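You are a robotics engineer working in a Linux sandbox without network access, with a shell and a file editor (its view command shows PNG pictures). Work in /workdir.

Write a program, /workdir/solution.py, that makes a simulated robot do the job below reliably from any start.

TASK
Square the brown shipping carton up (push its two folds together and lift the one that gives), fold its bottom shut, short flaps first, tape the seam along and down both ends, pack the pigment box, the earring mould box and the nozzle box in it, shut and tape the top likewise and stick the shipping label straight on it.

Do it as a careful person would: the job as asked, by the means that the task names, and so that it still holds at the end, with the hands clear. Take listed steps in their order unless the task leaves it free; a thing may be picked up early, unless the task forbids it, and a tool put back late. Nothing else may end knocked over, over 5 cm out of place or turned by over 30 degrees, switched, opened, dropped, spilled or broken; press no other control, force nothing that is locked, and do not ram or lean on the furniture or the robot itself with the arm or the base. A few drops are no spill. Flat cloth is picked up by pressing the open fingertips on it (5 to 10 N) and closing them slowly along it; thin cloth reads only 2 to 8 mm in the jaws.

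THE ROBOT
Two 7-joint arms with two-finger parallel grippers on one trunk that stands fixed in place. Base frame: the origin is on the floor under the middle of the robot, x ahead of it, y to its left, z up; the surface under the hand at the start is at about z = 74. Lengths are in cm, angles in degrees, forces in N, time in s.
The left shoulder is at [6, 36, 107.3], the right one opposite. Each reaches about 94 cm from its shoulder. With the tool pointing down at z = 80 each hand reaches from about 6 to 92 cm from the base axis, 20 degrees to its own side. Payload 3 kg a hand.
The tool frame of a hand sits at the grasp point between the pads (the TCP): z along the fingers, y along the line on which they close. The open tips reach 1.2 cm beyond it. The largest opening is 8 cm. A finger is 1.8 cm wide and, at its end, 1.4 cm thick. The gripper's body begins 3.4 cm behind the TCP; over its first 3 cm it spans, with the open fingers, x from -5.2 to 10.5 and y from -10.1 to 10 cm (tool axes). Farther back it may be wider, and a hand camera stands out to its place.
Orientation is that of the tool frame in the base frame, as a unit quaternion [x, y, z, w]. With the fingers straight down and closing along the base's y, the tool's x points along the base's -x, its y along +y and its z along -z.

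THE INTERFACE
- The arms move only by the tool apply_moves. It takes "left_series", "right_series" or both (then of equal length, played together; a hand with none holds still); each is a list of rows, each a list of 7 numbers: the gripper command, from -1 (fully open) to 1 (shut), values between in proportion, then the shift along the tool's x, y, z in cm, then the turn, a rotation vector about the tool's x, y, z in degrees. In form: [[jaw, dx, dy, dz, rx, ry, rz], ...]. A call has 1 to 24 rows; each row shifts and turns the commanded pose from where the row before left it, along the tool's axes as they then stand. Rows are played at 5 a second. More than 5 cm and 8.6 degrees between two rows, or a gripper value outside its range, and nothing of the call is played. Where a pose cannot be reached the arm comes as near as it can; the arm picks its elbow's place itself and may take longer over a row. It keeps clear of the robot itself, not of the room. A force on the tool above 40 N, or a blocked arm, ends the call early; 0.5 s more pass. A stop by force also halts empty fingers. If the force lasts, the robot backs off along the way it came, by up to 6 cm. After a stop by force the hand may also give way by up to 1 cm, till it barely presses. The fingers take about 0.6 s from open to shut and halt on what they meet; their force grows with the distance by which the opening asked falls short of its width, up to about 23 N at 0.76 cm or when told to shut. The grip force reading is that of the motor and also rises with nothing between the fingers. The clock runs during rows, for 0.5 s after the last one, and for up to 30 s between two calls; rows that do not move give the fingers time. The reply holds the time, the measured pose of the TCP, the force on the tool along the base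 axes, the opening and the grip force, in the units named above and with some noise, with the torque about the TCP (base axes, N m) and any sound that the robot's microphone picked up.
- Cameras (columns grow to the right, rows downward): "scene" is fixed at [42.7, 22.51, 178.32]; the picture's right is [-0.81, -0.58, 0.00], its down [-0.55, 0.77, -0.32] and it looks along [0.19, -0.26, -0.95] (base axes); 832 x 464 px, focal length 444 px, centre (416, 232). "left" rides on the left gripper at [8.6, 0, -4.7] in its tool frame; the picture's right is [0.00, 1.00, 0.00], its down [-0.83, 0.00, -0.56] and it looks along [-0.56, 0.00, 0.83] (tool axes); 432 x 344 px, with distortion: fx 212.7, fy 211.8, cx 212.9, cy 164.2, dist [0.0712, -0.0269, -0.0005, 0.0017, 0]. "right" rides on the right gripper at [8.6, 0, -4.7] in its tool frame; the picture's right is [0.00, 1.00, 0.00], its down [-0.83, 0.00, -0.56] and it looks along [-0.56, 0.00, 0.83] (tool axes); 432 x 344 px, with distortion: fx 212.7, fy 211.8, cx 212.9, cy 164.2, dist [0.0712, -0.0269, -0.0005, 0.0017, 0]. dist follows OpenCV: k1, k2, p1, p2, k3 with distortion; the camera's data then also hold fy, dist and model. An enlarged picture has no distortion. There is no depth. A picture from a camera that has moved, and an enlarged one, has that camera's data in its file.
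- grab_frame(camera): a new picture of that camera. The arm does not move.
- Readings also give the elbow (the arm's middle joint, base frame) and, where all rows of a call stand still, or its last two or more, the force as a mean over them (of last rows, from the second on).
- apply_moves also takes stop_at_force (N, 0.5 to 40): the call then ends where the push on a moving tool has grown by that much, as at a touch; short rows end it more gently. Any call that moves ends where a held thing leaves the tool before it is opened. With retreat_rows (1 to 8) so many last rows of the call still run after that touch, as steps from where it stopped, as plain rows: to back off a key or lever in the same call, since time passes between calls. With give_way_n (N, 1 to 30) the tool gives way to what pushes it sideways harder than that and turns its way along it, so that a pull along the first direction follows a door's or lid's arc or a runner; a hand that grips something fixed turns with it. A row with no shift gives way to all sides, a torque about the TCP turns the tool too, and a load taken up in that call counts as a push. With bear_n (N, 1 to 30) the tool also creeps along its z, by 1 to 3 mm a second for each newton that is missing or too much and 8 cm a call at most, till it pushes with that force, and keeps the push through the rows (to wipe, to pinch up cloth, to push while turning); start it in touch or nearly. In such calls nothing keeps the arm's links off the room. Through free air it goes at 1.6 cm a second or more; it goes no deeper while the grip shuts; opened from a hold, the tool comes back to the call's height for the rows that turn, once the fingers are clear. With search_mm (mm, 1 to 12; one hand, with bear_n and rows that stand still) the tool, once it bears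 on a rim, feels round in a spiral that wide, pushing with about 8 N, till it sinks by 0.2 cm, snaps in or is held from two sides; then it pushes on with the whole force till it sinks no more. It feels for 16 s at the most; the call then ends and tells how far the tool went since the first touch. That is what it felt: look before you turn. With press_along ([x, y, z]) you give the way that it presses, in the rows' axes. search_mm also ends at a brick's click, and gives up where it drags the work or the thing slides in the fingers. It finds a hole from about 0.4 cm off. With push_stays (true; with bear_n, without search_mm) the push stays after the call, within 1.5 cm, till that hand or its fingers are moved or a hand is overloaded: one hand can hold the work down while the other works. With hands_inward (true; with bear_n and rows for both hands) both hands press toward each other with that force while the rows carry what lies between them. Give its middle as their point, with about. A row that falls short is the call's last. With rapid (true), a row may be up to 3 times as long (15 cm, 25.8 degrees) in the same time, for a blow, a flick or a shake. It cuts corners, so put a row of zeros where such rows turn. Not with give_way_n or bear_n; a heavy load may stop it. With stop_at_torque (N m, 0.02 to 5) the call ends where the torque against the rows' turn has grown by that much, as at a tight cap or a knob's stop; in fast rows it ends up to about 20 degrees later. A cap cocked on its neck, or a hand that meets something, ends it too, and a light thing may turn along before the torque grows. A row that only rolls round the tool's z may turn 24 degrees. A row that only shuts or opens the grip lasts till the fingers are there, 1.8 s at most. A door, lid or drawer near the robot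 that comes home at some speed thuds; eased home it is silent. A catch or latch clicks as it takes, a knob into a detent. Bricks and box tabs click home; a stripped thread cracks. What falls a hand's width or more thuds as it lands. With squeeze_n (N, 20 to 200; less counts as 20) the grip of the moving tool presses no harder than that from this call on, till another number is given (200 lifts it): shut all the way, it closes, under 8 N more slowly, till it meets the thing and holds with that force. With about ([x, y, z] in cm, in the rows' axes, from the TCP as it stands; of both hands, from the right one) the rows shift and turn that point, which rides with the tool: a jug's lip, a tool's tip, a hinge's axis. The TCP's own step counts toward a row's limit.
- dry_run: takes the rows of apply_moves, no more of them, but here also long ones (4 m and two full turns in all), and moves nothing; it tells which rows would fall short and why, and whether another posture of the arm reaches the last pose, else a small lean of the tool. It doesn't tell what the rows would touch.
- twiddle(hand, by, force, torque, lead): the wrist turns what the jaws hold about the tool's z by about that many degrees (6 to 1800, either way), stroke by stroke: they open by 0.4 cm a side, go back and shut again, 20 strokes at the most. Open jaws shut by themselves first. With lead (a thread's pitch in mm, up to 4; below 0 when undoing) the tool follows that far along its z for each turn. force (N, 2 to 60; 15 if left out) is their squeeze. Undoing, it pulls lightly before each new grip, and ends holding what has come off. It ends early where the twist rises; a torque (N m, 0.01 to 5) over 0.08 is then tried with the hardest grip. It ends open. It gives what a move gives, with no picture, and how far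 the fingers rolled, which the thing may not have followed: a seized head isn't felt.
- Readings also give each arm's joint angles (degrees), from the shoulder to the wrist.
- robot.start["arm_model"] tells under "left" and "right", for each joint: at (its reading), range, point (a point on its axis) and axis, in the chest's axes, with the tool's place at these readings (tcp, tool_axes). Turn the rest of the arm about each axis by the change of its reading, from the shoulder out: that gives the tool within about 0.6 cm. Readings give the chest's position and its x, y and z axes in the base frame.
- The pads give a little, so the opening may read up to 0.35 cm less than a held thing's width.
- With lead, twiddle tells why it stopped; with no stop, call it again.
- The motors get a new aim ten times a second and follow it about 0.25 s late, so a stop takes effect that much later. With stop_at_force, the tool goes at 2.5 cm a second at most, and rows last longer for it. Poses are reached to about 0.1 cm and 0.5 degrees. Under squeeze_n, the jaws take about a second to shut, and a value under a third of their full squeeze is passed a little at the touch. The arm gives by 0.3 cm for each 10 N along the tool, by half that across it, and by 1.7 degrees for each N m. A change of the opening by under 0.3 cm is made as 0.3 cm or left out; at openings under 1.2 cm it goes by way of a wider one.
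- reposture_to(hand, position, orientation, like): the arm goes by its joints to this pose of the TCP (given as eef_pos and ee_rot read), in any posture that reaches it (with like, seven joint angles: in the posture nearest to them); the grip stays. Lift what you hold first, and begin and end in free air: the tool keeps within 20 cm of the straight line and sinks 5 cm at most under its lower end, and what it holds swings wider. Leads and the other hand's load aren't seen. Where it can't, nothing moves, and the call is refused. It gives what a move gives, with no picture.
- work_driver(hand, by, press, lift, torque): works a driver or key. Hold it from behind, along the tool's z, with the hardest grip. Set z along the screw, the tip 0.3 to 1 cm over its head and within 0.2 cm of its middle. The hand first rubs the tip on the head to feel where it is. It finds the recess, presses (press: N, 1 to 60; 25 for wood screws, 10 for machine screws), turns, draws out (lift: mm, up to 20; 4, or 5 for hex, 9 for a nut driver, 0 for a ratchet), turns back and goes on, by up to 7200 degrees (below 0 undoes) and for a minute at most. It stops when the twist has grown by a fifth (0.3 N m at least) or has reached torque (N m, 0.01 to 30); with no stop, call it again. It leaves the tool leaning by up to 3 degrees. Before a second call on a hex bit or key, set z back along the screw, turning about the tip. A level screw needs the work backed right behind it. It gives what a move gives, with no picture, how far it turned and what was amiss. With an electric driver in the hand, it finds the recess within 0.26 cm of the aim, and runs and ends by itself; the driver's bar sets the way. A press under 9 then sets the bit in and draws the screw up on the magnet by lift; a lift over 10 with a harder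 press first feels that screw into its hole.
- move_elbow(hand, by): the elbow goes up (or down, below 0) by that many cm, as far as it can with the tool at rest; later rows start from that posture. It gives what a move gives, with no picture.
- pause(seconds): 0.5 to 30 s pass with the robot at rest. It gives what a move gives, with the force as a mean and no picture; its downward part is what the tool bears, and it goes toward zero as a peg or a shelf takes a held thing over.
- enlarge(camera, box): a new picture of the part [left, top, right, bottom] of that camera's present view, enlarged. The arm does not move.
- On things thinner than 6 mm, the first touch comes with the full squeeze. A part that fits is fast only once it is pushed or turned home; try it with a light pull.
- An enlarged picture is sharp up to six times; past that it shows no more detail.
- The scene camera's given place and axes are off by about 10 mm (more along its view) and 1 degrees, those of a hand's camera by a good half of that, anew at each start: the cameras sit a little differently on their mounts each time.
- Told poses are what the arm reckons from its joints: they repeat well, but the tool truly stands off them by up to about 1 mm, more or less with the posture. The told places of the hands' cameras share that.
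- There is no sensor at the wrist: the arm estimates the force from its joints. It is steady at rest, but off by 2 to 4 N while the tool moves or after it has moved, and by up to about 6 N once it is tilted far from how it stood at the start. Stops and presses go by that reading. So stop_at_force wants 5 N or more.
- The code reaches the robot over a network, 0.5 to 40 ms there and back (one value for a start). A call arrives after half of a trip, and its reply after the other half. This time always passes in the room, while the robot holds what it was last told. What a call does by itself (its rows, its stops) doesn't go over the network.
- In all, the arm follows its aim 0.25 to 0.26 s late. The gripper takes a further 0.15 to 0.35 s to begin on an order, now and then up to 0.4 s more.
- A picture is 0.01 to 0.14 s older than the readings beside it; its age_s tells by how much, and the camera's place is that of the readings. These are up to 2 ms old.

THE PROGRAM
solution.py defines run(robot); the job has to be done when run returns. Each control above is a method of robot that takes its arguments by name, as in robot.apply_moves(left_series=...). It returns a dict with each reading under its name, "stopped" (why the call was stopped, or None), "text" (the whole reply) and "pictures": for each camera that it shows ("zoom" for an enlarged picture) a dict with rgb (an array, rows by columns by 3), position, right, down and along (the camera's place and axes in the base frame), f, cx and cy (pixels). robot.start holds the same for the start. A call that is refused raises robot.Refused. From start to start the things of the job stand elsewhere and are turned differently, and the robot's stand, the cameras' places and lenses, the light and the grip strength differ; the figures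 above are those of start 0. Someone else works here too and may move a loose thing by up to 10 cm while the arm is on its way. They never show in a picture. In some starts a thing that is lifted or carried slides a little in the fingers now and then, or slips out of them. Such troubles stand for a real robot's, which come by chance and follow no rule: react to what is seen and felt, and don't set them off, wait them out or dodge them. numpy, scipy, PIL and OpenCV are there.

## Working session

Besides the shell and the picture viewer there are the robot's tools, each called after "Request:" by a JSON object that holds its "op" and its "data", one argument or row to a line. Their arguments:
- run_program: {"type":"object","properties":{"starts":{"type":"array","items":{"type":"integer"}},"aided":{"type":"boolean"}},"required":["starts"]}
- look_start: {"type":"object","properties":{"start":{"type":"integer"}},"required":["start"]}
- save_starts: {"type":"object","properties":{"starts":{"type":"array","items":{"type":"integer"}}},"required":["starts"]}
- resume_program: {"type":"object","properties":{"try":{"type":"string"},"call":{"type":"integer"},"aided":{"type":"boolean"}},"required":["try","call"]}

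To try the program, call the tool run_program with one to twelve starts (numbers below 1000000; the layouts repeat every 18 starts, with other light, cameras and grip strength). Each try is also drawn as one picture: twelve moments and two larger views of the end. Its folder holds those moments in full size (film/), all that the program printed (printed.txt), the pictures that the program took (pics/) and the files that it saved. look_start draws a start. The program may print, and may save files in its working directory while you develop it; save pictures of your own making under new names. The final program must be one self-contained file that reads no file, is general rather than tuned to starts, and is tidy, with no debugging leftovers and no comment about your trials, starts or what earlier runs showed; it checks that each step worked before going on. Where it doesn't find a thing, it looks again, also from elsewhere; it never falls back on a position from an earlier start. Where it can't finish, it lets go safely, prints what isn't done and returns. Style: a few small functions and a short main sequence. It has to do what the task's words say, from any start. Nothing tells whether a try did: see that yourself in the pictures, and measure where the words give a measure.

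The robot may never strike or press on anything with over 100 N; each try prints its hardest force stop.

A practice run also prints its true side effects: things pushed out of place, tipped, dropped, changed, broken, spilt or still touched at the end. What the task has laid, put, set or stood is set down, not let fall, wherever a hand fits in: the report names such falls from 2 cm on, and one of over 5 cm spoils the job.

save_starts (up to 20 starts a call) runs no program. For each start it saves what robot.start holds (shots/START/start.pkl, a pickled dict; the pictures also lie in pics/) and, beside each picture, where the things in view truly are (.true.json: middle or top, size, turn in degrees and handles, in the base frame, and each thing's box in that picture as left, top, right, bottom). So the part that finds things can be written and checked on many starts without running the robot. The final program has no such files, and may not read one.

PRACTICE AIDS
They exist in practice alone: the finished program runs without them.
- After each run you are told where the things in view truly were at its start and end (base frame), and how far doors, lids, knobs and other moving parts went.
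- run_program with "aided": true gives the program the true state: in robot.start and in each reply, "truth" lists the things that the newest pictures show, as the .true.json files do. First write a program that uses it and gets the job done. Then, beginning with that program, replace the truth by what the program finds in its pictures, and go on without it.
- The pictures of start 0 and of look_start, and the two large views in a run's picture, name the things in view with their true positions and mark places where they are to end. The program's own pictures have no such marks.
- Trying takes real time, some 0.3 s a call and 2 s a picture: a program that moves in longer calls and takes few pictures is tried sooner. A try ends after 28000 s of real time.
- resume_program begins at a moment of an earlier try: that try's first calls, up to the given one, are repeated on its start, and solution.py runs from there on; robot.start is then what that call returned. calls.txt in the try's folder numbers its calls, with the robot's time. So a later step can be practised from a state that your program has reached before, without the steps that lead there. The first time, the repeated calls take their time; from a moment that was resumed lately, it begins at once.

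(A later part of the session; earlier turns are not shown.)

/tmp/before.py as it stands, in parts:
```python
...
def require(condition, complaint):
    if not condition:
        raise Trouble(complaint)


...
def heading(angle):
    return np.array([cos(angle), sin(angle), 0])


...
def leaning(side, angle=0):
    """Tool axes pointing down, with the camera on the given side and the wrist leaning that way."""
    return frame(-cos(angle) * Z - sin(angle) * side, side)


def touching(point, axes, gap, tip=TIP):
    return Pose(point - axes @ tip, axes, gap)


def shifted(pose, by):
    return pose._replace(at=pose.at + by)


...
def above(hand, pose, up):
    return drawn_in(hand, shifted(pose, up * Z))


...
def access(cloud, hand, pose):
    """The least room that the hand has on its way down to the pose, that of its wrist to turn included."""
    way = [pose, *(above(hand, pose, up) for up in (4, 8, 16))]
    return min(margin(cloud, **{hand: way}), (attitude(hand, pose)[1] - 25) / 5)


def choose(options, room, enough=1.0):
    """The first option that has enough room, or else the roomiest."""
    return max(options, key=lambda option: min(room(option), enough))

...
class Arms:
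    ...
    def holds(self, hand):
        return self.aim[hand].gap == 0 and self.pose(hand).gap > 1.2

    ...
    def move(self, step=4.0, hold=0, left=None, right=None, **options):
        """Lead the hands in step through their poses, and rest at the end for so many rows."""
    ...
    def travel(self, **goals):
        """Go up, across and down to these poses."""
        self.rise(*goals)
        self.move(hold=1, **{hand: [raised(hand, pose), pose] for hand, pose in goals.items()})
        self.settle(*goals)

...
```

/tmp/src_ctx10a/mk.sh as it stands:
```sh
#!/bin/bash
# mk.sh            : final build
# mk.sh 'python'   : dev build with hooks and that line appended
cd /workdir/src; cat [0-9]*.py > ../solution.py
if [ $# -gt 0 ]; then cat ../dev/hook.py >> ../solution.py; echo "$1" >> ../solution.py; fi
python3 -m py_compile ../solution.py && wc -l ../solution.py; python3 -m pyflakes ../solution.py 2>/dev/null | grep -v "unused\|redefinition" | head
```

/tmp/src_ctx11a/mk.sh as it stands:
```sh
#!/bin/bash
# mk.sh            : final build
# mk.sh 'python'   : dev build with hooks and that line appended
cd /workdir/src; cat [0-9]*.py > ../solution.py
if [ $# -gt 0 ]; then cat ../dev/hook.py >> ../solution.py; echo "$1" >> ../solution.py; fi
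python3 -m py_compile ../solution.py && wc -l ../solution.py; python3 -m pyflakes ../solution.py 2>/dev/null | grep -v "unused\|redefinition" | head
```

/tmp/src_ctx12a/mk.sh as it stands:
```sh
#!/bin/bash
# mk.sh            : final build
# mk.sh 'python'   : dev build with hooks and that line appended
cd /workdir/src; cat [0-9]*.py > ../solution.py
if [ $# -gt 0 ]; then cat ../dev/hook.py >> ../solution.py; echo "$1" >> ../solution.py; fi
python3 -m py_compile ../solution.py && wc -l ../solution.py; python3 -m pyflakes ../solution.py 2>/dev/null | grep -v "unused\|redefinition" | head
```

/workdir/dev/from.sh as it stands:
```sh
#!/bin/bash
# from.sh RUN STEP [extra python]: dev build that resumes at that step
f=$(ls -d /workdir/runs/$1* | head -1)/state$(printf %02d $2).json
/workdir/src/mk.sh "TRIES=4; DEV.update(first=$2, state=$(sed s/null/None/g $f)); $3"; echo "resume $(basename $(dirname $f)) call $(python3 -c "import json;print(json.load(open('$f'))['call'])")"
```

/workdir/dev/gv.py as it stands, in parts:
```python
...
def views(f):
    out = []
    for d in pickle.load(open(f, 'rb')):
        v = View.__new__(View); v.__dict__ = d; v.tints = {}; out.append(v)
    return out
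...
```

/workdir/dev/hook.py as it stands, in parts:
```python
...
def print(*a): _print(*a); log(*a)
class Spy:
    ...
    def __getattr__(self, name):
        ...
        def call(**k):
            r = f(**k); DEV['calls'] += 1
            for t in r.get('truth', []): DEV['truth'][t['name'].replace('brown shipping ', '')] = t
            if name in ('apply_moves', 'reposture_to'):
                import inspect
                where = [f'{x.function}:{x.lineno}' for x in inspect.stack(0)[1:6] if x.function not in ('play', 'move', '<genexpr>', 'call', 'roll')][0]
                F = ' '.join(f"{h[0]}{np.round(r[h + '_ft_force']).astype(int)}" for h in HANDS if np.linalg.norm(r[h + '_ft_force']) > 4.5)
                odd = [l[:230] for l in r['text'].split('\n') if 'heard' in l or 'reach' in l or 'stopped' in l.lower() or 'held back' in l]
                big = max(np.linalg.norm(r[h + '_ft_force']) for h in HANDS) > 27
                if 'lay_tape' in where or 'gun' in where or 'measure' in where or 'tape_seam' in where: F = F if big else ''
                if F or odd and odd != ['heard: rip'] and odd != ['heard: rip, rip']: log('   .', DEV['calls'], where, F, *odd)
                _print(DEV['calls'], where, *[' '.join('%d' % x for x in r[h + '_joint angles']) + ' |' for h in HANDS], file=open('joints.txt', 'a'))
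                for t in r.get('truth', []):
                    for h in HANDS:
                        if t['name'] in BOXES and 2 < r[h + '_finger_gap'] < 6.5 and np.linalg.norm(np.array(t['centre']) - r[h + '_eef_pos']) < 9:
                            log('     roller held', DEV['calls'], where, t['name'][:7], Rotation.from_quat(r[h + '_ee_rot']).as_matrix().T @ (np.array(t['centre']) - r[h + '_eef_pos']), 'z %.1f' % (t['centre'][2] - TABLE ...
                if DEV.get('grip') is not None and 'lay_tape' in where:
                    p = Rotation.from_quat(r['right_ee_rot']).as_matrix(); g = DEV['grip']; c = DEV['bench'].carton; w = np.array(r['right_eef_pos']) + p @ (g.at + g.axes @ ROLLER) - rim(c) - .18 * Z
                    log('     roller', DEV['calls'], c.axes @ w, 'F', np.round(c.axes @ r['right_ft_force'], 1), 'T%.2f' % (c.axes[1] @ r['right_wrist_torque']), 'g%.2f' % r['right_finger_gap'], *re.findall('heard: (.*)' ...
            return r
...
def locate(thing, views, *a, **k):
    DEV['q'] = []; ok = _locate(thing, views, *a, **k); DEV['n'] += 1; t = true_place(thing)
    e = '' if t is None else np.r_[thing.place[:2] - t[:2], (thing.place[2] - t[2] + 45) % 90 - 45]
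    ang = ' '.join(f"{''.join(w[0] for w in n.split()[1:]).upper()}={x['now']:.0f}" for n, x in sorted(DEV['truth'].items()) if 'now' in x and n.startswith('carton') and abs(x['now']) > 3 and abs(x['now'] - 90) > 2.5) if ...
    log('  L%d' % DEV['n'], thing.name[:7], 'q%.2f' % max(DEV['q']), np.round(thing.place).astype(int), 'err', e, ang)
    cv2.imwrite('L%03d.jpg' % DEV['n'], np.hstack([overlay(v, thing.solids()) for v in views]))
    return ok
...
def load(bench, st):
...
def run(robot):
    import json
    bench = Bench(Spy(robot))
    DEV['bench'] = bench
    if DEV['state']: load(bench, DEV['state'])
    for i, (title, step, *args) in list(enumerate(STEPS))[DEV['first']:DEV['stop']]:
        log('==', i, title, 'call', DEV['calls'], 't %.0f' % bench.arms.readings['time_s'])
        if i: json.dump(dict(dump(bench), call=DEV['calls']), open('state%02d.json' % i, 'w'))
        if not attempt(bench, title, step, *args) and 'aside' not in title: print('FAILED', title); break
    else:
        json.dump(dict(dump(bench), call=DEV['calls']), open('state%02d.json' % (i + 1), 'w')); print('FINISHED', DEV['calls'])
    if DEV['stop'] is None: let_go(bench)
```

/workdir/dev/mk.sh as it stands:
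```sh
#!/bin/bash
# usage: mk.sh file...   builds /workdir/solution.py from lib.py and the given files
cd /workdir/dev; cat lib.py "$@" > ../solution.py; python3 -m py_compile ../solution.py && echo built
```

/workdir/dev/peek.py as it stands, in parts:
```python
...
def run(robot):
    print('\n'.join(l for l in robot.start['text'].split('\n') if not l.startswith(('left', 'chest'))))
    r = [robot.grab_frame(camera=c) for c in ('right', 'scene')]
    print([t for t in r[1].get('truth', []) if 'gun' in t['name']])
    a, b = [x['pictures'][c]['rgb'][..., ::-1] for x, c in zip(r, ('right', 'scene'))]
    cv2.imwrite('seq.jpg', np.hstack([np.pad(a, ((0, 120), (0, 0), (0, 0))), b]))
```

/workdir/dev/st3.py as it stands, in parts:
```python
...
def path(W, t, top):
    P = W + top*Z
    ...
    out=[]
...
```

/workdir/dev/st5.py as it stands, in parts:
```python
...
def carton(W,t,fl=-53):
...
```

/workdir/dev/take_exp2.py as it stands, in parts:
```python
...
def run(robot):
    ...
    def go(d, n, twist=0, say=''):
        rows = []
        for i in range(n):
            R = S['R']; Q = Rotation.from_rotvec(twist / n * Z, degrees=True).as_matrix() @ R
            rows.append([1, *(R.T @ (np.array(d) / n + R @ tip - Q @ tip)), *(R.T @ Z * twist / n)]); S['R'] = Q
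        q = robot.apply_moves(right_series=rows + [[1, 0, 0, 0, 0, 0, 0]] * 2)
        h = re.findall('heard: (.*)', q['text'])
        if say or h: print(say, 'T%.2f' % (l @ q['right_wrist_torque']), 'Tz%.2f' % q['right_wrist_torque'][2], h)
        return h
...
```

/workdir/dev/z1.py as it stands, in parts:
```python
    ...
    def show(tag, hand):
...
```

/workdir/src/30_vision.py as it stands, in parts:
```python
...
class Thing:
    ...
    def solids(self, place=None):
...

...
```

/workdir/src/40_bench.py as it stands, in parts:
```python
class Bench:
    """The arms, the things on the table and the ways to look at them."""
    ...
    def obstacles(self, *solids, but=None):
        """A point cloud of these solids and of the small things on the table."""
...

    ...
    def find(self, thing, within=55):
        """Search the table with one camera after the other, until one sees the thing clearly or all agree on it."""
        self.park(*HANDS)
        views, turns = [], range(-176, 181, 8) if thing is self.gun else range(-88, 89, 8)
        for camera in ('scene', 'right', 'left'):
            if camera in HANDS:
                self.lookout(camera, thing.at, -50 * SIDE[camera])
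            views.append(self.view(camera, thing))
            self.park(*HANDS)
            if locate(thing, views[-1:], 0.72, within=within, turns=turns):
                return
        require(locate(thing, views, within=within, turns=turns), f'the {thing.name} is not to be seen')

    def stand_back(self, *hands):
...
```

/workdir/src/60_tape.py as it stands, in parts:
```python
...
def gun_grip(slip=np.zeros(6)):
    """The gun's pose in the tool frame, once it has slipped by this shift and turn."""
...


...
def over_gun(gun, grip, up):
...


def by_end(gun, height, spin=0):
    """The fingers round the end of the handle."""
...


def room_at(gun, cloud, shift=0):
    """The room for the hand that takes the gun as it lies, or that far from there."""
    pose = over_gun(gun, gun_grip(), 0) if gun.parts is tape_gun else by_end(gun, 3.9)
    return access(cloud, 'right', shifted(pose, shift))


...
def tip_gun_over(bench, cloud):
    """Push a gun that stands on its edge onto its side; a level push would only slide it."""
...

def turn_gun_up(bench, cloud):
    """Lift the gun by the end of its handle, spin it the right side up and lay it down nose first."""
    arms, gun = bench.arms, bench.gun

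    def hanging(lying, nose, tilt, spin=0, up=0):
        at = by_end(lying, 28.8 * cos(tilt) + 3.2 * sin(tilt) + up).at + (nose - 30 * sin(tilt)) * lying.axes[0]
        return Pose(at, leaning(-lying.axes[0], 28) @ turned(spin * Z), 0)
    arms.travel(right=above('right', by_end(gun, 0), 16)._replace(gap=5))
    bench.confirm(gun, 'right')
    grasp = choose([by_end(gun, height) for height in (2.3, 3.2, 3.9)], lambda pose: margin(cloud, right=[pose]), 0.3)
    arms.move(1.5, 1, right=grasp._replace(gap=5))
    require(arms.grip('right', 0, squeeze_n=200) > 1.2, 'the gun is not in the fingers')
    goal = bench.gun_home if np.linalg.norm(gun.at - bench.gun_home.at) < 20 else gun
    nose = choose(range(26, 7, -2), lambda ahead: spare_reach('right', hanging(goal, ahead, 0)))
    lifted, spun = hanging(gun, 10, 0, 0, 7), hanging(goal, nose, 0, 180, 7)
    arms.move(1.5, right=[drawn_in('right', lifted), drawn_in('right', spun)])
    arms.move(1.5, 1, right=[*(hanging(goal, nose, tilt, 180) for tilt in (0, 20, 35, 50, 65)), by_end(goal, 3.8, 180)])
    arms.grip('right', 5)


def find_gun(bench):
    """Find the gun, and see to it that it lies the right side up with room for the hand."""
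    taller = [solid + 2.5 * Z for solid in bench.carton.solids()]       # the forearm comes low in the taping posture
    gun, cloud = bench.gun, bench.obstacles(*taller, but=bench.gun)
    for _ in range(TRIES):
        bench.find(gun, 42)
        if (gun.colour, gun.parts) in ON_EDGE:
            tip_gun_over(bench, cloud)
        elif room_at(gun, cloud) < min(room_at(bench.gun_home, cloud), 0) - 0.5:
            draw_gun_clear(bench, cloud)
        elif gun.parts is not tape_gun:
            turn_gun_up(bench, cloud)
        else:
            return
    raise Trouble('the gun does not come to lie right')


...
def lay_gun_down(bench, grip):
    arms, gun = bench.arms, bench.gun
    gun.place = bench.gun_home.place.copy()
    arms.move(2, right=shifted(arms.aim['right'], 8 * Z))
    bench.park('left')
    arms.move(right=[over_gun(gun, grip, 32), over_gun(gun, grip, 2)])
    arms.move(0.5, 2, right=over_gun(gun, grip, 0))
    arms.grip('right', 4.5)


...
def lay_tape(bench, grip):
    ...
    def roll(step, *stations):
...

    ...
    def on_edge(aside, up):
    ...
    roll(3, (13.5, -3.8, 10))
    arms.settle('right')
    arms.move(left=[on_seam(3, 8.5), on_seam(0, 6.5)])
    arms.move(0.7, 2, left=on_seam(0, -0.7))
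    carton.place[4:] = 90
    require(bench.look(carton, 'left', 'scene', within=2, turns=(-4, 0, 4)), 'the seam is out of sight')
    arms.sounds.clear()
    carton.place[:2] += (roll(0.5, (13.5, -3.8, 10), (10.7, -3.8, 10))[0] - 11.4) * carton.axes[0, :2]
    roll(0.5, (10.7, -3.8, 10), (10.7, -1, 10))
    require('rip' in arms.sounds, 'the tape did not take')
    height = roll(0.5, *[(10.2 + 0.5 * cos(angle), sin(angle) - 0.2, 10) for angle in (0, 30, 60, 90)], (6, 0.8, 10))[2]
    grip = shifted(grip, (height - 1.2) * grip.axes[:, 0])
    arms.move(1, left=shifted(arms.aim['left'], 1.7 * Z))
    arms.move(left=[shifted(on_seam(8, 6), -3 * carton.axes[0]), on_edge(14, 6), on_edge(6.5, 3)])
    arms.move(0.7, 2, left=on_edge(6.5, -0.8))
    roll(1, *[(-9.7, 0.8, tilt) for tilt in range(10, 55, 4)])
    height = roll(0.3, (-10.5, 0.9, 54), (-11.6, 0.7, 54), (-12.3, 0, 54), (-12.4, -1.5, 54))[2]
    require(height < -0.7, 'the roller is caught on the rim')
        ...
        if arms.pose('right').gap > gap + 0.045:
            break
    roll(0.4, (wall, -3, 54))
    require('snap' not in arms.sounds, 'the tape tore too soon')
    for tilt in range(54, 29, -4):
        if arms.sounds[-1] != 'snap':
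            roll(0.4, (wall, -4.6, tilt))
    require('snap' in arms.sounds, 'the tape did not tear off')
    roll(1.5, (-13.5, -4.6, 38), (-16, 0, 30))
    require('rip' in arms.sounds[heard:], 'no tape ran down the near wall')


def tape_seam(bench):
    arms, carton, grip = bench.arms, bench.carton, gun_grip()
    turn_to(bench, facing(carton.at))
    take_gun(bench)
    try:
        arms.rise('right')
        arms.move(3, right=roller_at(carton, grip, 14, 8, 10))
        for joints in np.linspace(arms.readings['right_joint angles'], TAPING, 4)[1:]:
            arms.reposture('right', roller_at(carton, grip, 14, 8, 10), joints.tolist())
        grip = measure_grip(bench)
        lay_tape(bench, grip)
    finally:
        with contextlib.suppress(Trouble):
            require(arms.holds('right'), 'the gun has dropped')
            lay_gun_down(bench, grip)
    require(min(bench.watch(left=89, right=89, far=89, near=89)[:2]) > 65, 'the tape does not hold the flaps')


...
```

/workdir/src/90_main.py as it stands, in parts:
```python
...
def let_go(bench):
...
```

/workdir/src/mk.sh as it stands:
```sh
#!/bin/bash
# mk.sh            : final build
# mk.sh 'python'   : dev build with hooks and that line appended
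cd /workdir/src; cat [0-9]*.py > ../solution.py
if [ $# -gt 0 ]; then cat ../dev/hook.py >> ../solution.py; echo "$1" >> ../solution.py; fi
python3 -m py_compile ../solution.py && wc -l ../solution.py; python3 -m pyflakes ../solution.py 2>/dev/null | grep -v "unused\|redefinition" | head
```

Request:
{"op": "resume_program", "data": {
  "try": "133_start407",
  "call": 209
}}

```text
start 407: the program ran to its end; ended at 351 s after 18 calls; force stops 0; side effects: po carton back bottom is still touched; po carton front bottom is still touched; po gun is still touched; picture: runs/137_start407/film.png
truly, at the start (base frame, cm): brown shipping carton middle [57.2, -11.0, 74.2], turned -97.0 degrees; pigment box middle [76.7, -22.2, 75.7], turned -69.0 degrees; brown shipping carton inside top [52.7, -10.5, 81.3], turned -97.0 degrees; earring mould box middle [76.1, -34.2, 75.5], turned -130.0 degrees; nozzle box middle [79.0, -3.1, 75.4], turned -31.0 degrees; shipping label middle [67.0, 37.0, 81.5], turned -117.0 degrees; brown shipping carton back bottom flap middle [46.8, -23.8, 75.1], turned to 0.0 degrees (shut 90.0, open 0.0); brown shipping carton back wall middle [55.4, -24.9, 75.1], turned to 178.0 degrees (shut 90.0, open 0.0); red tape gun middle [61.5, 15.8, 76.9], turned 8.0 degrees; brown shipping carton back top flap middle [63.9, -26.0, 75.1], turned to 0.0 degrees (shut 90.0, open 0.0); brown shipping carton front bottom flap middle [48.6, -9.9, 74.2], turned to 0.0 degrees (shut 90.0, open 0.0); brown shipping carton left bottom flap middle [49.4, -7.0, 74.8], turned to 0.0 degrees (shut 90.0, open 0.0); brown shipping carton left wall middle [57.5, -8.1, 74.8], turned to 2.0 degrees (shut 90.0, open 0.0); brown shipping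 carton front top flap middle [65.7, -12.1, 74.2], turned to 0.0 degrees (shut 90.0, open 0.0); label feeder middle [70.2, 35.4, 77.7], turned -117.0 degrees; brown shipping carton left top flap middle [65.7, -9.1, 74.8], turned to 0.0 degrees (shut 90.0, open 0.0)
truly, at the end (base frame, cm): brown shipping carton middle [56.0, -9.4, 86.1], turned -157.0 degrees; pigment box middle [76.7, -22.2, 75.7], turned -69.0 degrees; brown shipping carton inside top [58.8, -16.0, 90.6], turned -157.0 degrees; earring mould box middle [76.1, -34.2, 75.5], turned -130.0 degrees; nozzle box middle [79.0, -3.1, 75.4], turned -31.0 degrees; shipping label middle [67.0, 37.0, 81.5], turned -117.0 degrees; brown shipping carton right bottom flap middle [52.5, -18.7, 90.8], turned to 90.0 degrees (shut 90.0, open 0.0); brown shipping carton back bottom flap middle [59.8, -19.5, 91.2], turned to 90.3 degrees (shut 90.0, open 0.0); brown shipping carton front bottom flap middle [57.4, -12.7, 91.2], turned to 90.3 degrees (shut 90.0, open 0.0); red tape gun middle [73.4, -10.1, 101.6], turned 23.0 degrees; brown shipping carton right wall middle [49.2, -20.0, 86.1], turned to 88.1 degrees (shut 90.0, open 0.0); brown shipping carton back wall middle [61.2, -22.8, 86.1], turned to 91.9 degrees (shut 90.0, open 0.0); brown shipping carton left bottom flap middle [64.7, -13.4, 90.8], turned to 90.0 degrees (shut 90.0, open 0.0); brown shipping carton right top flap middle [49.2, -20.0, 77.9], turned to 0.0 degrees (shut 90.0, open 0.0); brown shipping carton left wall middle [68.0, -12.1, 86.1], turned to 88.1 degrees (shut 90.0, open 0.0); brown shipping carton front top flap middle [56.0, -9.4, 77.5], turned to 0.7 degrees (shut 90.0, open 0.0)
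truly, parts that move: brown shipping carton back bottom flap turns from 90 (shut) to 0 (open) degrees: 0 at the start, 0 to 90.3 on the way, 90.3 at the end; brown shipping carton back wall turns from 90 (shut) to 0 (open) degrees: 178 at the start, 91.9 to 178 on the way, 91.9 at the end; brown shipping carton back top flap turns from 90 (shut) to 0 (open) degrees: 0 at the start, 0 to 0 on the way, 0 at the end; brown shipping carton front bottom flap turns from 90 (shut) to 0 (open) degrees: 0 at the start, 0 to 90.3 on the way, 90.3 at the end; brown shipping carton left bottom flap turns from 90 (shut) to 0 (open) degrees: 0 at the start, 0 to 90 on the way, 90 at the end; brown shipping carton left wall turns from 90 (shut) to 0 (open) degrees: 2 at the start, 2 to 88.1 on the way, 88.1 at the end; brown shipping carton front top flap turns from 90 (shut) to 0 (open) degrees: 0 at the start, 0 to 0.7 on the way, 0.7 at the end; brown shipping carton left top flap turns from 90 (shut) to 0 (open) degrees: 0 at the start, 0 to 0 on the way, 0 at the end
free T0.28 2.21 [-0.1, -2.8, 18.0] at 61.72 []
press 0.4 T-0.46 2.24 [-0.1, -2.7, 17.9] at 59.09 ['rip']
  ease T-0.06 2.24 [-0.3, -2.8, 18.0] at 59.12 []
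  off T0.33 2.21 [0.1, -2.9, 18.0] at 60.10 []
press 0.8 T-0.25 2.31 [-0.3, -2.1, 17.7] at 58.61 []
  ease T0.11 2.24 [-0.4, -2.3, 17.6] at 59.08 []
  off T0.33 2.21 [-0.2, -2.6, 17.5] at 60.06 []
press 1.2 T-0.26 2.35 [-0.5, -3.7, 17.8] at 58.18 ['rip']
  ease T0.13 2.28 [-0.6, -2.5, 18.0] at 59.04 []
  off T0.23 2.21 [-0.7, -2.7, 17.9] at 60.08 []
press 1.6 T-0.45 2.38 [-1.1, -2.6, 18.0] at 57.84 []
  ease T0.01 2.24 [-0.4, -2.5, 17.9] at 59.04 []
  off T0.37 2.21 [-0.6, -2.6, 17.6] at 60.02 []
```

```bash
cd /workdir && for f in runs/1[0-3]*/log.txt; do d=$(dirname $f); x=$(sed -n '/== 21/,/== 22/p' $f | grep "^   \." | grep -v "swivel\|push_out" | cut -c1-70 | tr '\n' ' '); g=$(python3 -c "
import json,sys
try:
    s=json.load(open('$d/state22.json')); print(s['label'], s['places']['label'])
except Exception: pass"); [ -n "$g" ] && echo "$(basename $d) $g $x"; done | cut -c1-260 | awk 'length>70' ; grep "^51[0-4] " runs/133_start410/joints.txt; ls runs/133_start410/pics | tail -30 | tr '\n' ' '
```

```text
120_start108 [1, [0, 180]] [67.04, 40.73, -27.84]    . 596 grip:277 l[ 2 -1  7] 
120_start117 [1, [30, 0]] [49.62, 31.76, 6.98]    . 592 reposture:292 l[4 2 1]    . 600 take_label:1387 l[4 3 0] 
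120_start121 [1, [15, 0]] [60.34, 27.53, 19.01]    . 562 grip:277 l[-6  0 11] 
120_start122 [1, [0, 0]] [71.39, 24.32, 22.79]    . 547 rise:281 r[ 3 -2 -3]    . 562 grip:277 l[-1  1  7] 
120_start124 [1, [0, 0]] [69.59, 27.04, 37.49]    . 526 travel:286 r[-2  0  4]    . 527 reposture:292 r[-2 -1  4] 
120_start220 [1, [15, 0]] [66.62, 38.04, 25.28]    . 572 grip:277 l[-5  0  3] 
121_start123 [1, [-30, 180]] [51.34, 38.59, 2.72]    . 572 peel_label:1384 l[-4 -3  3]    . 573 grip:277 l[-3 -2  9] 
122_start123 [1, [-30, 180]] [51.33, 38.57, 2.66]    . 572 peel_label:1384 l[-5 -2  4] 
124_start315 [1, [30, 0]] [49.71, 31.77, 7.3]    . 570 reposture:292 l[-4  2 -2]    . 573 peel_label:1391 l[-5 -1  0]    . 574 peel_label:1392 l[-7  0 -1]    . 575 grip:277 l[-4  0  9] 
124_start316 [1, [-30, 180]] [58.31, 27.64, -3.93]    . 592 grip:277 l[-1 -3  4] 
124_start319 [1, [15, 0]] [60.45, 27.52, 18.85]    . 574 grip:277 l[0 1 8] 
124_start320 [1, [0, 0]] [71.2, 24.5, 22.86]    . 563 grip:277 l[-1  4  8] 
124_start324 [1, [0, 180]] [67.18, 40.63, -27.9]    . 580 grip:277 l[-2  1  7] 
124_start325 [-1, [55, 0]] [39.14, 32.7, 12.27]    . 617 grip:277 l[ 2  1 13] 
133_start401 [1, [15, 0]] [68.28, 28.29, 12.56]    . 639 reposture:292 l[-4  2  1]    . 643 peel_label:1410 l[-4  2  0]    . 644 grip:277 l[-4  1  3] 
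133_start410 [1, [0, 0]] [71.42, 24.46, 22.94]    . 512 peel_label:1410 l[-5  1  2]    . 513 grip:277  stopped in row 2 (left hand): the force on the tool 
511 peel_label:1409 8 29 4 119 -98 23 36 | -30 -46 0 157 0 68 -30 |
512 peel_label:1410 7 30 3 116 -95 22 31 | -30 -45 0 157 0 68 -30 |
513 grip:277 7 30 3 116 -95 22 31 | -30 -46 0 157 0 68 -30 |
514 back_off:1484 7 27 4 119 -93 23 30 | -30 -46 0 154 0 71 -30 |
554_scene.json 554_scene.png 558_scene.json 558_scene.png 559_scene.json 559_scene.png 563_left.json 563_left.png 564_right.json 564_right.png 565_scene.json 565_scene.png 569_right.json 569_right.png 570_scene.json 570_scene.png 584_left.json 584_left.png 585_right.json 585_right.png 586_scene.json 586_scene.png 587_left.json 587_left.png 588_right.json 588_right.png 589_scene.json 589_scene.png 593_scene.json 593_scene.png 
```

```bash
cd /workdir && cut -c1-200 runs/129_start410/printed.txt | head -20; ls runs | grep "^13[01]"; sed -n '495,560p' runs/129_start410/calls.txt | tr '\n' ';' | sed 's/apply_moves/m/g; s/grab_frame/G/g; s/reposture_to/R/g'
```

```text
Trying to pack the pigment box: a move was stopped: stopped in row 4 (right hand): the held thing left the tool; the commanded pose is now the measured one
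Trying to pack the nozzle box: a move was stopped: stopped in row 10 (right hand): the held thing left the tool; the commanded pose is now the measured one
Trying to tape the top: a move was stopped: stopped in row 4 (right hand): the held thing left the tool; the commanded pose is now the measured one
Trying to put the tape gun back: the tape gun is not to be seen
Trying to put the tape gun back: the tape gun is not to be seen
Trying to put the tape gun back: the tape gun is not to be seen
Trying to put the tape gun back: the tape gun is not to be seen
Trying to put the tape gun back: the tape gun is not to be seen
Trying to put the tape gun back: the tape gun is not to be seen
Not done: put the tape gun back, take the label, stick the label on, see it sit straight
130_start401
131_start410
495 819.8 s m;496 821.4 s m;497 829.9 s pause;498 832.0 s m;499 833.4 s m;500 836.3 s m;501 837.4 s R;502 838.2 s R;503 838.2 s G;504 838.3 s G;505 838.4 s G;506 842.1 s m;507 842.1 s G;508 842.2 s G;509 842.3 s G;510 844.0 s m;511 847.9 s m;512 849.9 s m;513 851.2 s m;514 853.5 s m;515 854.5 s R;516 855.2 s R;517 855.3 s G;518 855.4 s G;519 855.4 s G;520 859.6 s m;521 860.3 s R;522 861.6 s R;523 861.6 s G;524 865.8 s R;525 868.5 s m;526 868.5 s G;527 869.9 s m;528 871.2 s m;529 873.1 s m;530 874.5 s m;531 876.2 s m;532 877.5 s m;533 880.4 s R;534 881.6 s m;535 882.3 s R;536 885.4 s m;537 886.2 s R;538 887.6 s R;539 887.6 s G;540 887.7 s G;541 887.8 s G;542 892.0 s m;543 892.8 s R;544 894.1 s R;545 894.1 s G;546 899.9 s m;547 901.7 s m;548 905.7 s m;549 907.4 s m;550 912.1 s m;551 912.9 s R;552 912.9 s G;553 917.1 s R;554 919.0 s m;555 919.1 s G;556 920.5 s m;557 921.8 s m;558 923.7 s m;559 926.0 s m;560 929.5 s m;
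```

```bash
cd /workdir && sed -n '560,625p' runs/129_start410/calls.txt | awk '{d=$2-p; p=$2; printf "%s:%s %.1f; ", $1, substr($4,1,2), d}'; echo; echo; grep -n "lay_gun_down" runs/133_start410/joints.txt | tail -3;  sed -n '462,505p' runs/133_start410/calls.txt | awk '{d=$2-p; p=$2; printf "%s:%s %.1f; ", $1, substr($4,1,2), d}'; ls runs/129_start410/film; ls runs/129_start410/pics | grep png | awk -F_ '$1>570 && $1<680' | tr '\n' ' '
```

```text
560:ap 929.5; 561:re 0.8; 562:re 0.7; 563:re 0.8; 564:ap 3.7; 565:gr 0.0; 566:ap 2.2; 567:gr 0.1; 568:ap 2.0; 569:gr 0.0; 570:gr 0.1; 571:ap 2.1; 572:ap 1.4; 573:ap 3.1; 574:gr 0.0; 575:gr 0.1; 576:ap 2.7; 577:ap 2.3; 578:ap 3.9; 579:ap 1.0; 580:ap 3.1; 581:ap 2.1; 582:ap 5.3; 583:ap 3.8; 584:ap 4.3; 585:ap 1.9; 586:ap 1.1; 587:ap 1.2; 588:ap 1.1; 589:ap 1.1; 590:ap 1.7; 591:ap 1.8; 592:ap 1.7; 593:ap 1.7; 594:ap 1.8; 595:ap 2.1; 596:ap 1.3; 597:ap 1.7; 598:re 2.8; 599:ap 1.2; 600:re 0.7; 601:ap 5.1; 602:ap 2.7; 603:re 3.6; 604:ap 3.1; 605:re 0.8; 606:re 0.7; 607:gr 0.1; 608:gr 0.1; 609:gr 0.0; 610:ap 4.3; 611:re 0.7; 612:re 2.0; 613:gr 0.1; 614:ap 6.9; 615:gr 0.1; 616:ap 0.9; 617:ap 4.0; 618:re 0.7; 619:ap 6.0; 620:gr 0.0; 621:ap 1.0; 622:ap 3.1; 623:re 0.8; 624:ap 11.5; 625:ap 3.1; 

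327:488 lay_gun_down:1140 12 43 31 108 -13 9 -28 | -124 72 109 161 12 59 55 |
331:492 lay_gun_down:1142 -19 -53 1 161 1 72 -18 | 2 54 36 94 -65 35 64 |
332:493 lay_gun_down:1143 -19 -53 1 161 1 72 -18 | 3 56 35 93 -66 34 65 |
462:gr 755.2; 463:gr 0.0; 464:ap 2.3; 465:ap 1.3; 466:ap 3.1; 467:gr 0.1; 468:gr 0.0; 469:ap 2.8; 470:ap 2.4; 471:ap 3.9; 472:ap 0.9; 473:ap 3.2; 474:ap 2.1; 475:ap 5.3; 476:ap 3.8; 477:ap 4.3; 478:ap 1.9; 479:ap 1.2; 480:ap 1.1; 481:ap 1.1; 482:ap 1.7; 483:ap 1.8; 484:ap 1.7; 485:ap 1.7; 486:ap 1.7; 487:ap 2.2; 488:ap 1.3; 489:ap 1.9; 490:ap 4.1; 491:re 1.3; 492:ap 5.6; 493:ap 2.5; 494:ap 1.9; 495:ap 2.3; 496:re 3.6; 497:ap 3.3; 498:re 0.9; 499:re 0.7; 500:gr 0.1; 501:gr 0.1; 502:gr 0.0; 503:ap 4.5; 504:re 0.8; 505:re 1.3; 00_0s.png
01_141s.png
02_381s.png
03_551s.png
04_661s.png
05_744s.png
06_842s.png
07_913s.png
08_1016s.png
09_1110s.png
10_1203s.png
11_1295s.png
571_left.png 572_right.png 573_scene.png 577_scene.png 584_scene.png 587_right.png 597_left.png 599_left.png 601_left.png 602_scene.png 606_left.png 607_scene.png 640_left.png 641_right.png 642_scene.png 646_scene.png 648_right.png 653_left.png 661_left.png 662_right.png 663_scene.png 667_scene.png 669_right.png 674_left.png 
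```

```bash
cd /workdir && grep -h "^   \..*held thing left" runs/1[0-3]*/log.txt runs/9*/log.txt | sed 's/^   \. [0-9]* //; s/:[0-9]* .*stopped in row/ row/; s/: the held.*//' | sort | uniq -c | sort -k2,2 -k4,4n | awk '{print}' | head -70
```

```text
      1 experiment row 12 (right hand)
      2 lay_gun_down row 19 (right hand)
      1 lay_gun_down row 20 (right hand)
      2 lay_gun_down row 21 (right hand)
      1 lower_into row 6 (right hand)
      1 lower_into row 19 (right hand)
      1 lower_into row 20 (left hand)
      8 rise row 4 (right hand)
      2 rise row 5 (left hand)
      2 rise row 5 (right hand)
      1 rise row 6 (left hand)
      3 rise row 8 (right hand)
      1 tape_seam row 5 (right hand)
      1 tape_seam row 6 (right hand)
      1 tape_seam row 7 (right hand)
      1 travel row 4 (right hand)
      1 travel row 9 (right hand)
      1 travel row 13 (right hand)
      1 turn_gun_up row 8 (right hand)grep: runs/9*/log.txt: No such file or directory
```

```bash
cd /workdir && cp -r src src_bak18 && python3 - <<'E'
import sys; sys.path.insert(0,'dev'); from ed import sub
s=open('src/60_tape.py').read()
a=s.index('def room_at'); b=s.index('def turn_gun_up')
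sub('60', s[a:b], '''def tipping(gun, cloud):
    """The poses that push a gun which stands on its edge onto its side; a level push would only slide it."""
    foot = gun.solids()[1].mean(0) * (X + Y) + TABLE * Z
    way = choose([gun.axes[1], -gun.axes[1]], lambda side: cloud.query(foot + 9 * side + 3 * Z)[0], 7)
    axes = leaning(-way, 25) if way[1] > 0 else leaning(way, -25)
    return [touching(foot + ahead * way + up * Z, axes, 0) for ahead, up in ((-7, 6), (0, 11.3), (3, 11))]


def stands(gun):
    return (gun.colour, gun.parts) in ON_EDGE


def room_at(gun, cloud, shift=0):
    """The room for the hand that deals with the gun as it lies, or that far from there."""
    pose = over_gun(gun, gun_grip(), 0) if gun.parts is tape_gun else by_end(gun, 3.9)
    return access(cloud, 'right', shifted(tipping(gun, cloud)[0] if stands(gun) else pose, shift))


def off_home(bench):
    return np.linalg.norm(bench.gun.solids()[0] - bench.gun_home.solids()[0], axis=1).max()


def draw_gun_clear(bench, cloud):
    """Put the fingertips on the tape roll and slide the gun to where the hand has room, homeward if it can be."""
    arms, gun = bench.arms, bench.gun
    top = gun.at + np.array([3.7, 0.88 if gun.parts is tape_gun else -2.65, 5.5]) @ gun.axes
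    top = gun.solids()[1].mean(0) + 5.3 * Z if stands(gun) else top

    def on_roll(lean, side, up=0, shift=0):
        return touching(top + shift + (up + 0.9 * sin(abs(lean))) * Z, leaning(heading(side), lean), 2.5)

    def room(pull):
        swept = np.vstack([solid + part * pull for solid in gun.solids() for part in (0.5, 1)])
        return min(room_at(gun, cloud, pull), cloud.query(swept)[0].min() - 1)

    def hand_room(way):
        return min(access(cloud, 'right', on_roll(*way, 0, shift)) for shift in (0, pull))
    pulls = [length * heading(angle) for length in (5, 8, 11) for angle in range(0, 360, 20)]
    pull = choose(sorted(pulls, key=lambda pull: np.linalg.norm(gun.at + pull - bench.gun_home.at)), room)
    way = choose(itertools.product((20, -35, -45), range(0, 360, 15)), hand_room, 3)
    require(hand_room(way) > -1, 'the hand does not get at the gun')
    arms.travel(right=above('right', on_roll(*way), 12))
    arms.move(2, right=on_roll(*way, 1))
    arms.move(0.6, right=[on_roll(*way, -0.45), on_roll(*way, -0.45, pull), on_roll(*way, 2, pull)])


''')
sub('60', '''        if (gun.colour, gun.parts) in ON_EDGE:
            tip_gun_over(bench, cloud)
        elif room_at(gun, cloud) < min(room_at(bench.gun_home, cloud), 0) - 0.5:
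            draw_gun_clear(bench, cloud)
''', '''        if room_at(gun, cloud) < min(room_at(bench.gun_home, cloud), 0) - 0.5:
            draw_gun_clear(bench, cloud)
        elif stands(gun):
            bench.arms.travel(right=tipping(gun, cloud)[0])
            bench.arms.move(1, 4, right=tipping(gun, cloud)[1:])
''')
sub('60', '''    arms.move(right=[over_gun(gun, grip, 32), over_gun(gun, grip, 2)])
''', '''    arms.move(right=over_gun(gun, grip, 32))
    arms.move(2.5, right=over_gun(gun, grip, 2))
''')
sub('60', '''    roll(0.5, (10.7, -3.8, 10), (10.7, -1, 10))
''', '''    for harder in (1, 1.5, 2):
        if 'rip' not in arms.sounds:
            roll(harder, *[(ahead, -3.8, 10) for ahead in (13, 11.2 - harder, 11.2 - harder, 11.4)])
    roll(0.5, (10.7, -3.8, 10), (10.7, -1, 10))
''')
sub('60', '''    roll(1.5, (-13.5, -4.6, 38), (-16, 0, 30))
''', '''    roll(1.5, (-13.5, -4.6, 38), (-16, 0, 30))
    arms.move(left=[on_edge(7, 3), on_edge(22, 10)])
''')
sub('60', '''        with contextlib.suppress(Trouble):
            require(arms.holds('right'), 'the gun has dropped')
            lay_gun_down(bench, grip)
''', '''        try:
            if arms.holds('right'):
                lay_gun_down(bench, grip)
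        except Trouble as trouble:
            print('Trying to lay the tape gun down:', trouble)
            let_go(bench)
''')
sub('40', '''        require(locate(thing, views, within=within, turns=turns), f'the {thing.name} is not to be seen')
''', '''        require(any(locate(thing, some, within=within, turns=turns) for some in (views, views[1:2], views[:1])),
                f'the {thing.name} is not to be seen')
''')
sub('40', 'until one sees the thing clearly or all agree on it."""', 'until one sees the thing clearly; else take what they show."""')
E
sed -i "s/ and 'aside' not in title/ and 'aside' not in title/" dev/hook.py; dev/from.sh 133_start401 9 "DEV['stop']=10"; awk 'length>120' src/*.py
```

```text
1657 ../solution.py
resume 133_start401 call 225
        """Search the table with one camera after the other, until one sees the thing clearly; else take what they show."""
```

Request:
{"op": "resume_program", "data": {
  "try": "133_start401",
  "call": 225,
  "aided": true
}}

```text
start 401: the program ran to its end; ended at 576 s after 92 calls; force stops 0; side effects: none; picture: runs/138_start401/film.png
truly, at the start (base frame, cm): brown shipping carton middle [61.3, -16.0, 74.2], turned -76.0 degrees; pigment box middle [81.1, -18.5, 75.7], turned 82.0 degrees; brown shipping carton inside top [57.0, -17.0, 81.3], turned -76.0 degrees; earring mould box middle [82.5, -31.9, 75.5], turned -84.0 degrees; nozzle box middle [86.0, -8.7, 75.4], turned -24.0 degrees; shipping label middle [68.2, 28.3, 81.5], turned -77.0 degrees; brown shipping carton back bottom flap middle [56.2, -31.6, 75.1], turned to 0.0 degrees (shut 90.0, open 0.0); brown shipping carton back wall middle [64.6, -29.6, 75.1], turned to 178.0 degrees (shut 90.0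, open 0.0); brown shipping carton back top flap middle [73.0, -27.6, 75.1], turned to 0.0 degrees (shut 90.0, open 0.0); brown shipping carton front bottom flap middle [52.9, -18.0, 74.2], turned to 0.0 degrees (shut 90.0, open 0.0); brown shipping carton left bottom flap middle [52.6, -15.0, 74.8], turned to 0.0 degrees (shut 90.0, open 0.0); brown shipping carton left wall middle [60.6, -13.1, 74.8], turned to 2.0 degrees (shut 90.0, open 0.0); brown shipping carton front top flap middle [69.7, -14.0, 74.2], turned to 0.0 degrees (shut 90.0, open 0.0); brown shipping carton left top flap middle [68.6, -11.1, 74.8], turned to 0.0 degrees (shut 90.0, open 0.0)
truly, at the end (base frame, cm): brown shipping carton middle [57.9, -9.4, 86.1], turned -163.0 degrees; pigment box middle [81.1, -18.5, 75.7], turned 82.0 degrees; brown shipping carton inside top [60.0, -16.3, 90.6], turned -163.0 degrees; earring mould box middle [82.5, -31.9, 75.5], turned -84.0 degrees; nozzle box middle [86.0, -8.7, 75.4], turned -24.0 degrees; shipping label middle [68.2, 28.3, 81.5], turned -77.0 degrees; brown shipping carton right wall middle [50.2, -19.3, 86.1], turned to 88.7 degrees (shut 90.0, open 0.0); brown shipping carton right bottom flap middle [53.6, -18.3, 90.8], turned to 90.0 degrees (shut 90.0, open 0.0)
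truly, parts that move: brown shipping carton back bottom flap turns from 90 (shut) to 0 (open) degrees: 0 at the start, -95.7 to 90.8 on the way, 90.3 at the end; brown shipping carton back wall turns from 90 (shut) to 0 (open) degrees: 178 at the start, 45 to 178 on the way, 91.3 at the end; brown shipping carton back top flap turns from 90 (shut) to 0 (open) degrees: 0 at the start, -0.8 to 2.1 on the way, 1.4 at the end; brown shipping carton front bottom flap turns from 90 (shut) to 0 (open) degrees: 0 at the start, -94.7 to 90.3 on the way, 90.3 at the end; brown shipping carton left bottom flap turns from 90 (shut) to 0 (open) degrees: 0 at the start, 0 to 110 on the way, 90 at the end; brown shipping carton left wall turns from 90 (shut) to 0 (open) degrees: 2 at the start, 2 to 135 on the way, 88.7 at the end; brown shipping carton front top flap turns from 90 (shut) to 0 (open) degrees: 0 at the start, -0.2 to 2.5 on the way, 1 at the end; brown shipping carton left top flap turns from 90 (shut) to 0 (open) degrees: 0 at the start, 0 to 0 on the way, 0 at the end
Trying to put the tape gun aside: the gun does not come to lie right
FINISHED 317
```

```bash
cd /workdir && cut -c1-200 runs/138_start401/log.txt; python3 -c "
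import cv2,numpy as np,glob
a=[cv2.imread(f) for f in sorted(glob.glob('runs/138_start401/L*.jpg'))]
b=[x for i,x in enumerate(a) if i==len(a)-1 or a[i+1].shape[1]<x.shape[1] or x.shape[1]>500]
b=[x[:,:432] for x in a if True][:24]
while len(b)%4: b.append(b[0]*0)
cv2.imwrite('/tmp/a.png',cv2.resize(np.vstack([np.hstack(b[i:i+4]) for i in range(0,len(b),4)]),None,fx=.7,fy=.7,interpolation=cv2.INTER_AREA))"
```

```text
== 9 put the tape gun aside call 225 t 366
  L1 tape gu q0.69 [74 11 -6] err  
  L2 tape gu q0.63 [74 11 -6] err [ 0.46 10.37  8.8 ] 
  L3 tape gu q0.64 [74 11 -6] err [ 0.46 10.37  8.8 ] 
  L4 tape gu q0.61 [ 73   1 -16] err [ 0.13 -0.09 -0.91] 
  L5 tape gu q0.76 [ 84   0 -15] err [ 0.37 -0.26 -1.28] 
  L6 tape gu q0.90 [86 -2 -2] err [ 0.37 -0.18 -0.82] 
  L7 tape gu q0.90 [80  2  8] err [ 0.38 -0.03 -0.8 ] 
Trying to put the tape gun aside: the gun does not come to lie right
  L8 carton q0.89 [ 60 -16  17  89  83  83  85  89] err [-0.04  0.03 -0.41] 
  L9 tape gu q0.77 [77 -2  5] err [ 0.39 -0.03 -0.1 ] 
  L10 tape gu q0.97 [76  6 20] err [ 0.15  0.04 -0.29] 
  L11 tape gu q1.00 [73 11 20] err [ 0.18  0.09 -0.33] 
  L12 tape gu q1.00 [73 11 20] err [ 0.18  0.09 -0.32] 
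  L13 tape gu q0.97 [73 11 20] err [-0.03  0.04 -0.1 ] 
  L14 tape gu q1.00 [74 11 -6] err [ 0.14  0.13 -0.2 ] 
FINISHED 317
```

View /tmp/a.png

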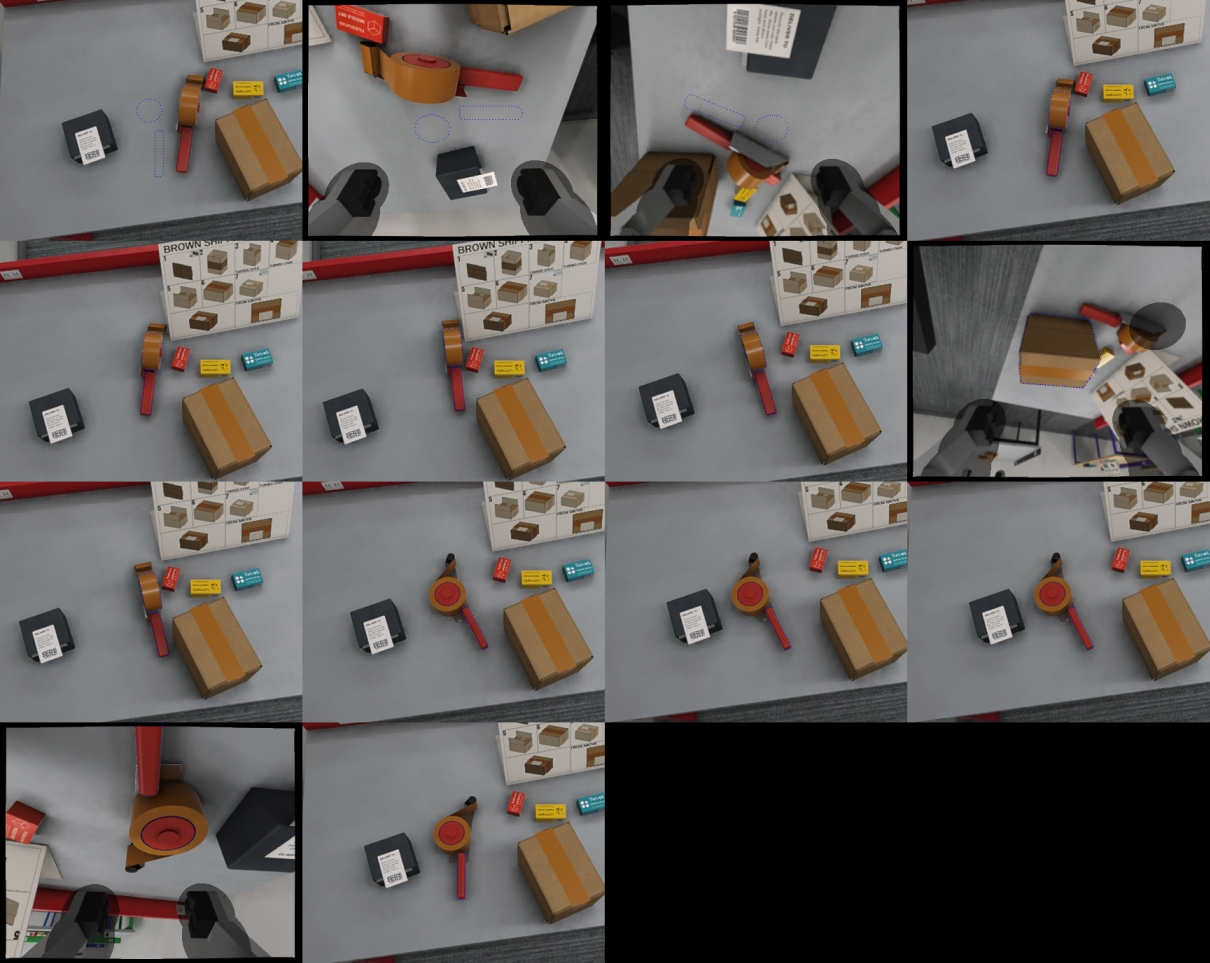

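```bash
cd /workdir && grep -v "rise\|travel\|repost" runs/138_start401/joints.txt | cut -d' ' -f1,2 | tr '\n' ' '; cat dev/r1.py | head -30; cat > dev/r2.py <<'E'
import sys, json; sys.path.insert(0,'.')
from solution import *
class R: 
    start={h+k:v for h in HANDS for k,v in (('_ee_rot',[0,1,0,0]),('_eef_pos',[0,0,0]),('_finger_gap',8))}
b=Bench(R); load(b,json.load(open('runs/133_start401/state09.json')))
g=b.gun; g.place=np.array([73.4,.55,-15.]); g.colour,g.parts=ON_EDGE[0]
cloud=b.obstacles(*[s+2.5*Z for s in b.carton.solids()],but=g)
foot = g.solids()[1].mean(0) * (X + Y) + TABLE * Z
print(foot, room_at(b.gun_home,cloud))
for sh in (0,5,8,11):
  print(sh,[round(access(cloud,'right',touching(foot+(sh-7)*g.axes[1]+6*Z,leaning(-g.axes[1],l),0)),1) for l in (25,10,0,-10)], [round(access(cloud,'right',touching(foot+(sh+7)*g.axes[1]+6*Z,leaning(-g.axes[1],-l),0)),1) for l in (25,10,0,-10)])
E
python3 dev/r2.py; grep -l "tip_gun_over" runs/*/joints.txt
```

```text
242 draw_gun_clear:1089 243 draw_gun_clear:1090 244 draw_gun_clear:1090 252 draw_gun_clear:1089 253 draw_gun_clear:1090 261 draw_gun_clear:1089 262 draw_gun_clear:1090 270 draw_gun_clear:1089 271 draw_gun_clear:1090 272 back_off:1499 288 find_gun:1123 295 draw_gun_clear:1089 296 draw_gun_clear:1090 306 take_gun:1139 307 take_gun:1140 308 grip:277 309 lay_gun_down:1147 310 lay_gun_down:1149 311 lay_gun_down:1150 312 lay_gun_down:1151 313 grip:277 import sys,glob,json; sys.path.insert(0,'/workdir'); sys.path.insert(0,'/workdir/dev')
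from solution import *
from kin import ARM
np.set_printoptions(precision=1,suppress=True,linewidth=200)
def info(cp,gp):
    c=Thing('','card',carton_on_flaps,[*cp,90,90,90,90,90]); g=Thing('','red',tape_gun,gp); cloud=point_cloud(c.solids())
    pose=over_gun(g,gun_grip(),0); cen,rad,_=arm_spheres('right',pose); d=cloud.query(cen)[0]-rad
    return 'room %.1f reach %.1f'%(room_at(g,cloud),spare_reach('right',pose)), d[-10:], 'hand %.1f'%d[:-10].min()
print(*info([60.8,-16,17],[76.8,6.2,18])); print(*info([60.8,-16,17],[73.7,10.9,-3]))
p,R,pts,ax=ARM['right'].fk(np.array([2.9, 67.1, 38.6, 74.2, -61.0, 39.0, 43.8])); print(p); print(pts); print(ax)
print(arm_spheres('right',Pose(p,R,4.5))[0][-10:])
seen=set()
for f in sorted(glob.glob('/workdir/runs/1[12]*/state09.json'))[::-1]:
    s=json.load(open(f)); n=int(f.split('start')[1].split('/')[0])%18
    if n in seen: continue
    seen.add(n); print(n,np.array(s['places']['carton'][:3]),np.array(s['home']),*info(s['places']['carton'][:3],s['home']))
[76.64 -0.32 74.  ] 2.5333041548431785
0 [np.float64(-2.1), np.float64(-2.0), np.float64(-1.2), np.float64(-0.1)] [np.float64(-11.4), np.float64(-6.9), np.float64(-4.2), np.float64(-1.7)]
5 [np.float64(-2.3), np.float64(0.7), np.float64(1.5), np.float64(-0.6)] [np.float64(-15.3), np.float64(-10.6), np.float64(-7.8), np.float64(-5.2)]
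8 [np.float64(-1.7), np.float64(0.8), np.float64(-0.0), np.float64(-2.6)] [np.float64(-17.6), np.float64(-12.9), np.float64(-10.0), np.float64(-7.4)]
11 [np.float64(-2.1), np.float64(0.4), np.float64(-2.1), np.float64(-4.7)] [np.float64(-20.0), np.float64(-15.3), np.float64(-12.3), np.float64(-9.6)]
runs/098_start1/joints.txt
runs/099_start1/joints.txt
runs/100_start17/joints.txt
runs/108_start17/joints.txt
runs/133_start401/joints.txt
```

```bash
cd /workdir && python3 - <<'E'
import sys; sys.path.insert(0,'dev'); from ed import sub
sub('60', "leaning(-way, 25) if way[1] > 0 else leaning(way, -25)", "leaning(-way, 10) if way[1] > 0 else leaning(way, -10)")
sub('60', "((-7, 6), (0, 11.3), (3, 11))", "((-6, 6.8), (0, 11.3), (3, 11))")
sub('60', '''    def room(pull):
        swept = np.vstack([solid + part * pull for solid in gun.solids() for part in (0.5, 1)])
        return min(room_at(gun, cloud, pull), cloud.query(swept)[0].min() - 1)
''', '''    def astray(pull):
        return np.linalg.norm(gun.at + pull - bench.gun_home.at)

    def room(pull):
        swept = np.vstack([solid + part * pull for solid in gun.solids() for part in (0.5, 1)])
        return min(room_at(gun, cloud, pull), cloud.query(swept)[0].min() - 1, (12 - astray(pull)) / 3)
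''')
sub('60', "sorted(pulls, key=lambda pull: np.linalg.norm(gun.at + pull - bench.gun_home.at))", "sorted(pulls, key=astray)")
sub('40', '"""Search the table with one camera after the other, until one sees the thing clearly; else take what they show."""', '"""Search the table with one camera after the other until one sees the thing clearly, or else fairly."""')
E
dev/from.sh 133_start401 9 "DEV['stop']=10"; awk 'length>120' src/*.py
```

```text
1660 ../solution.py
resume 133_start401 call 225
```

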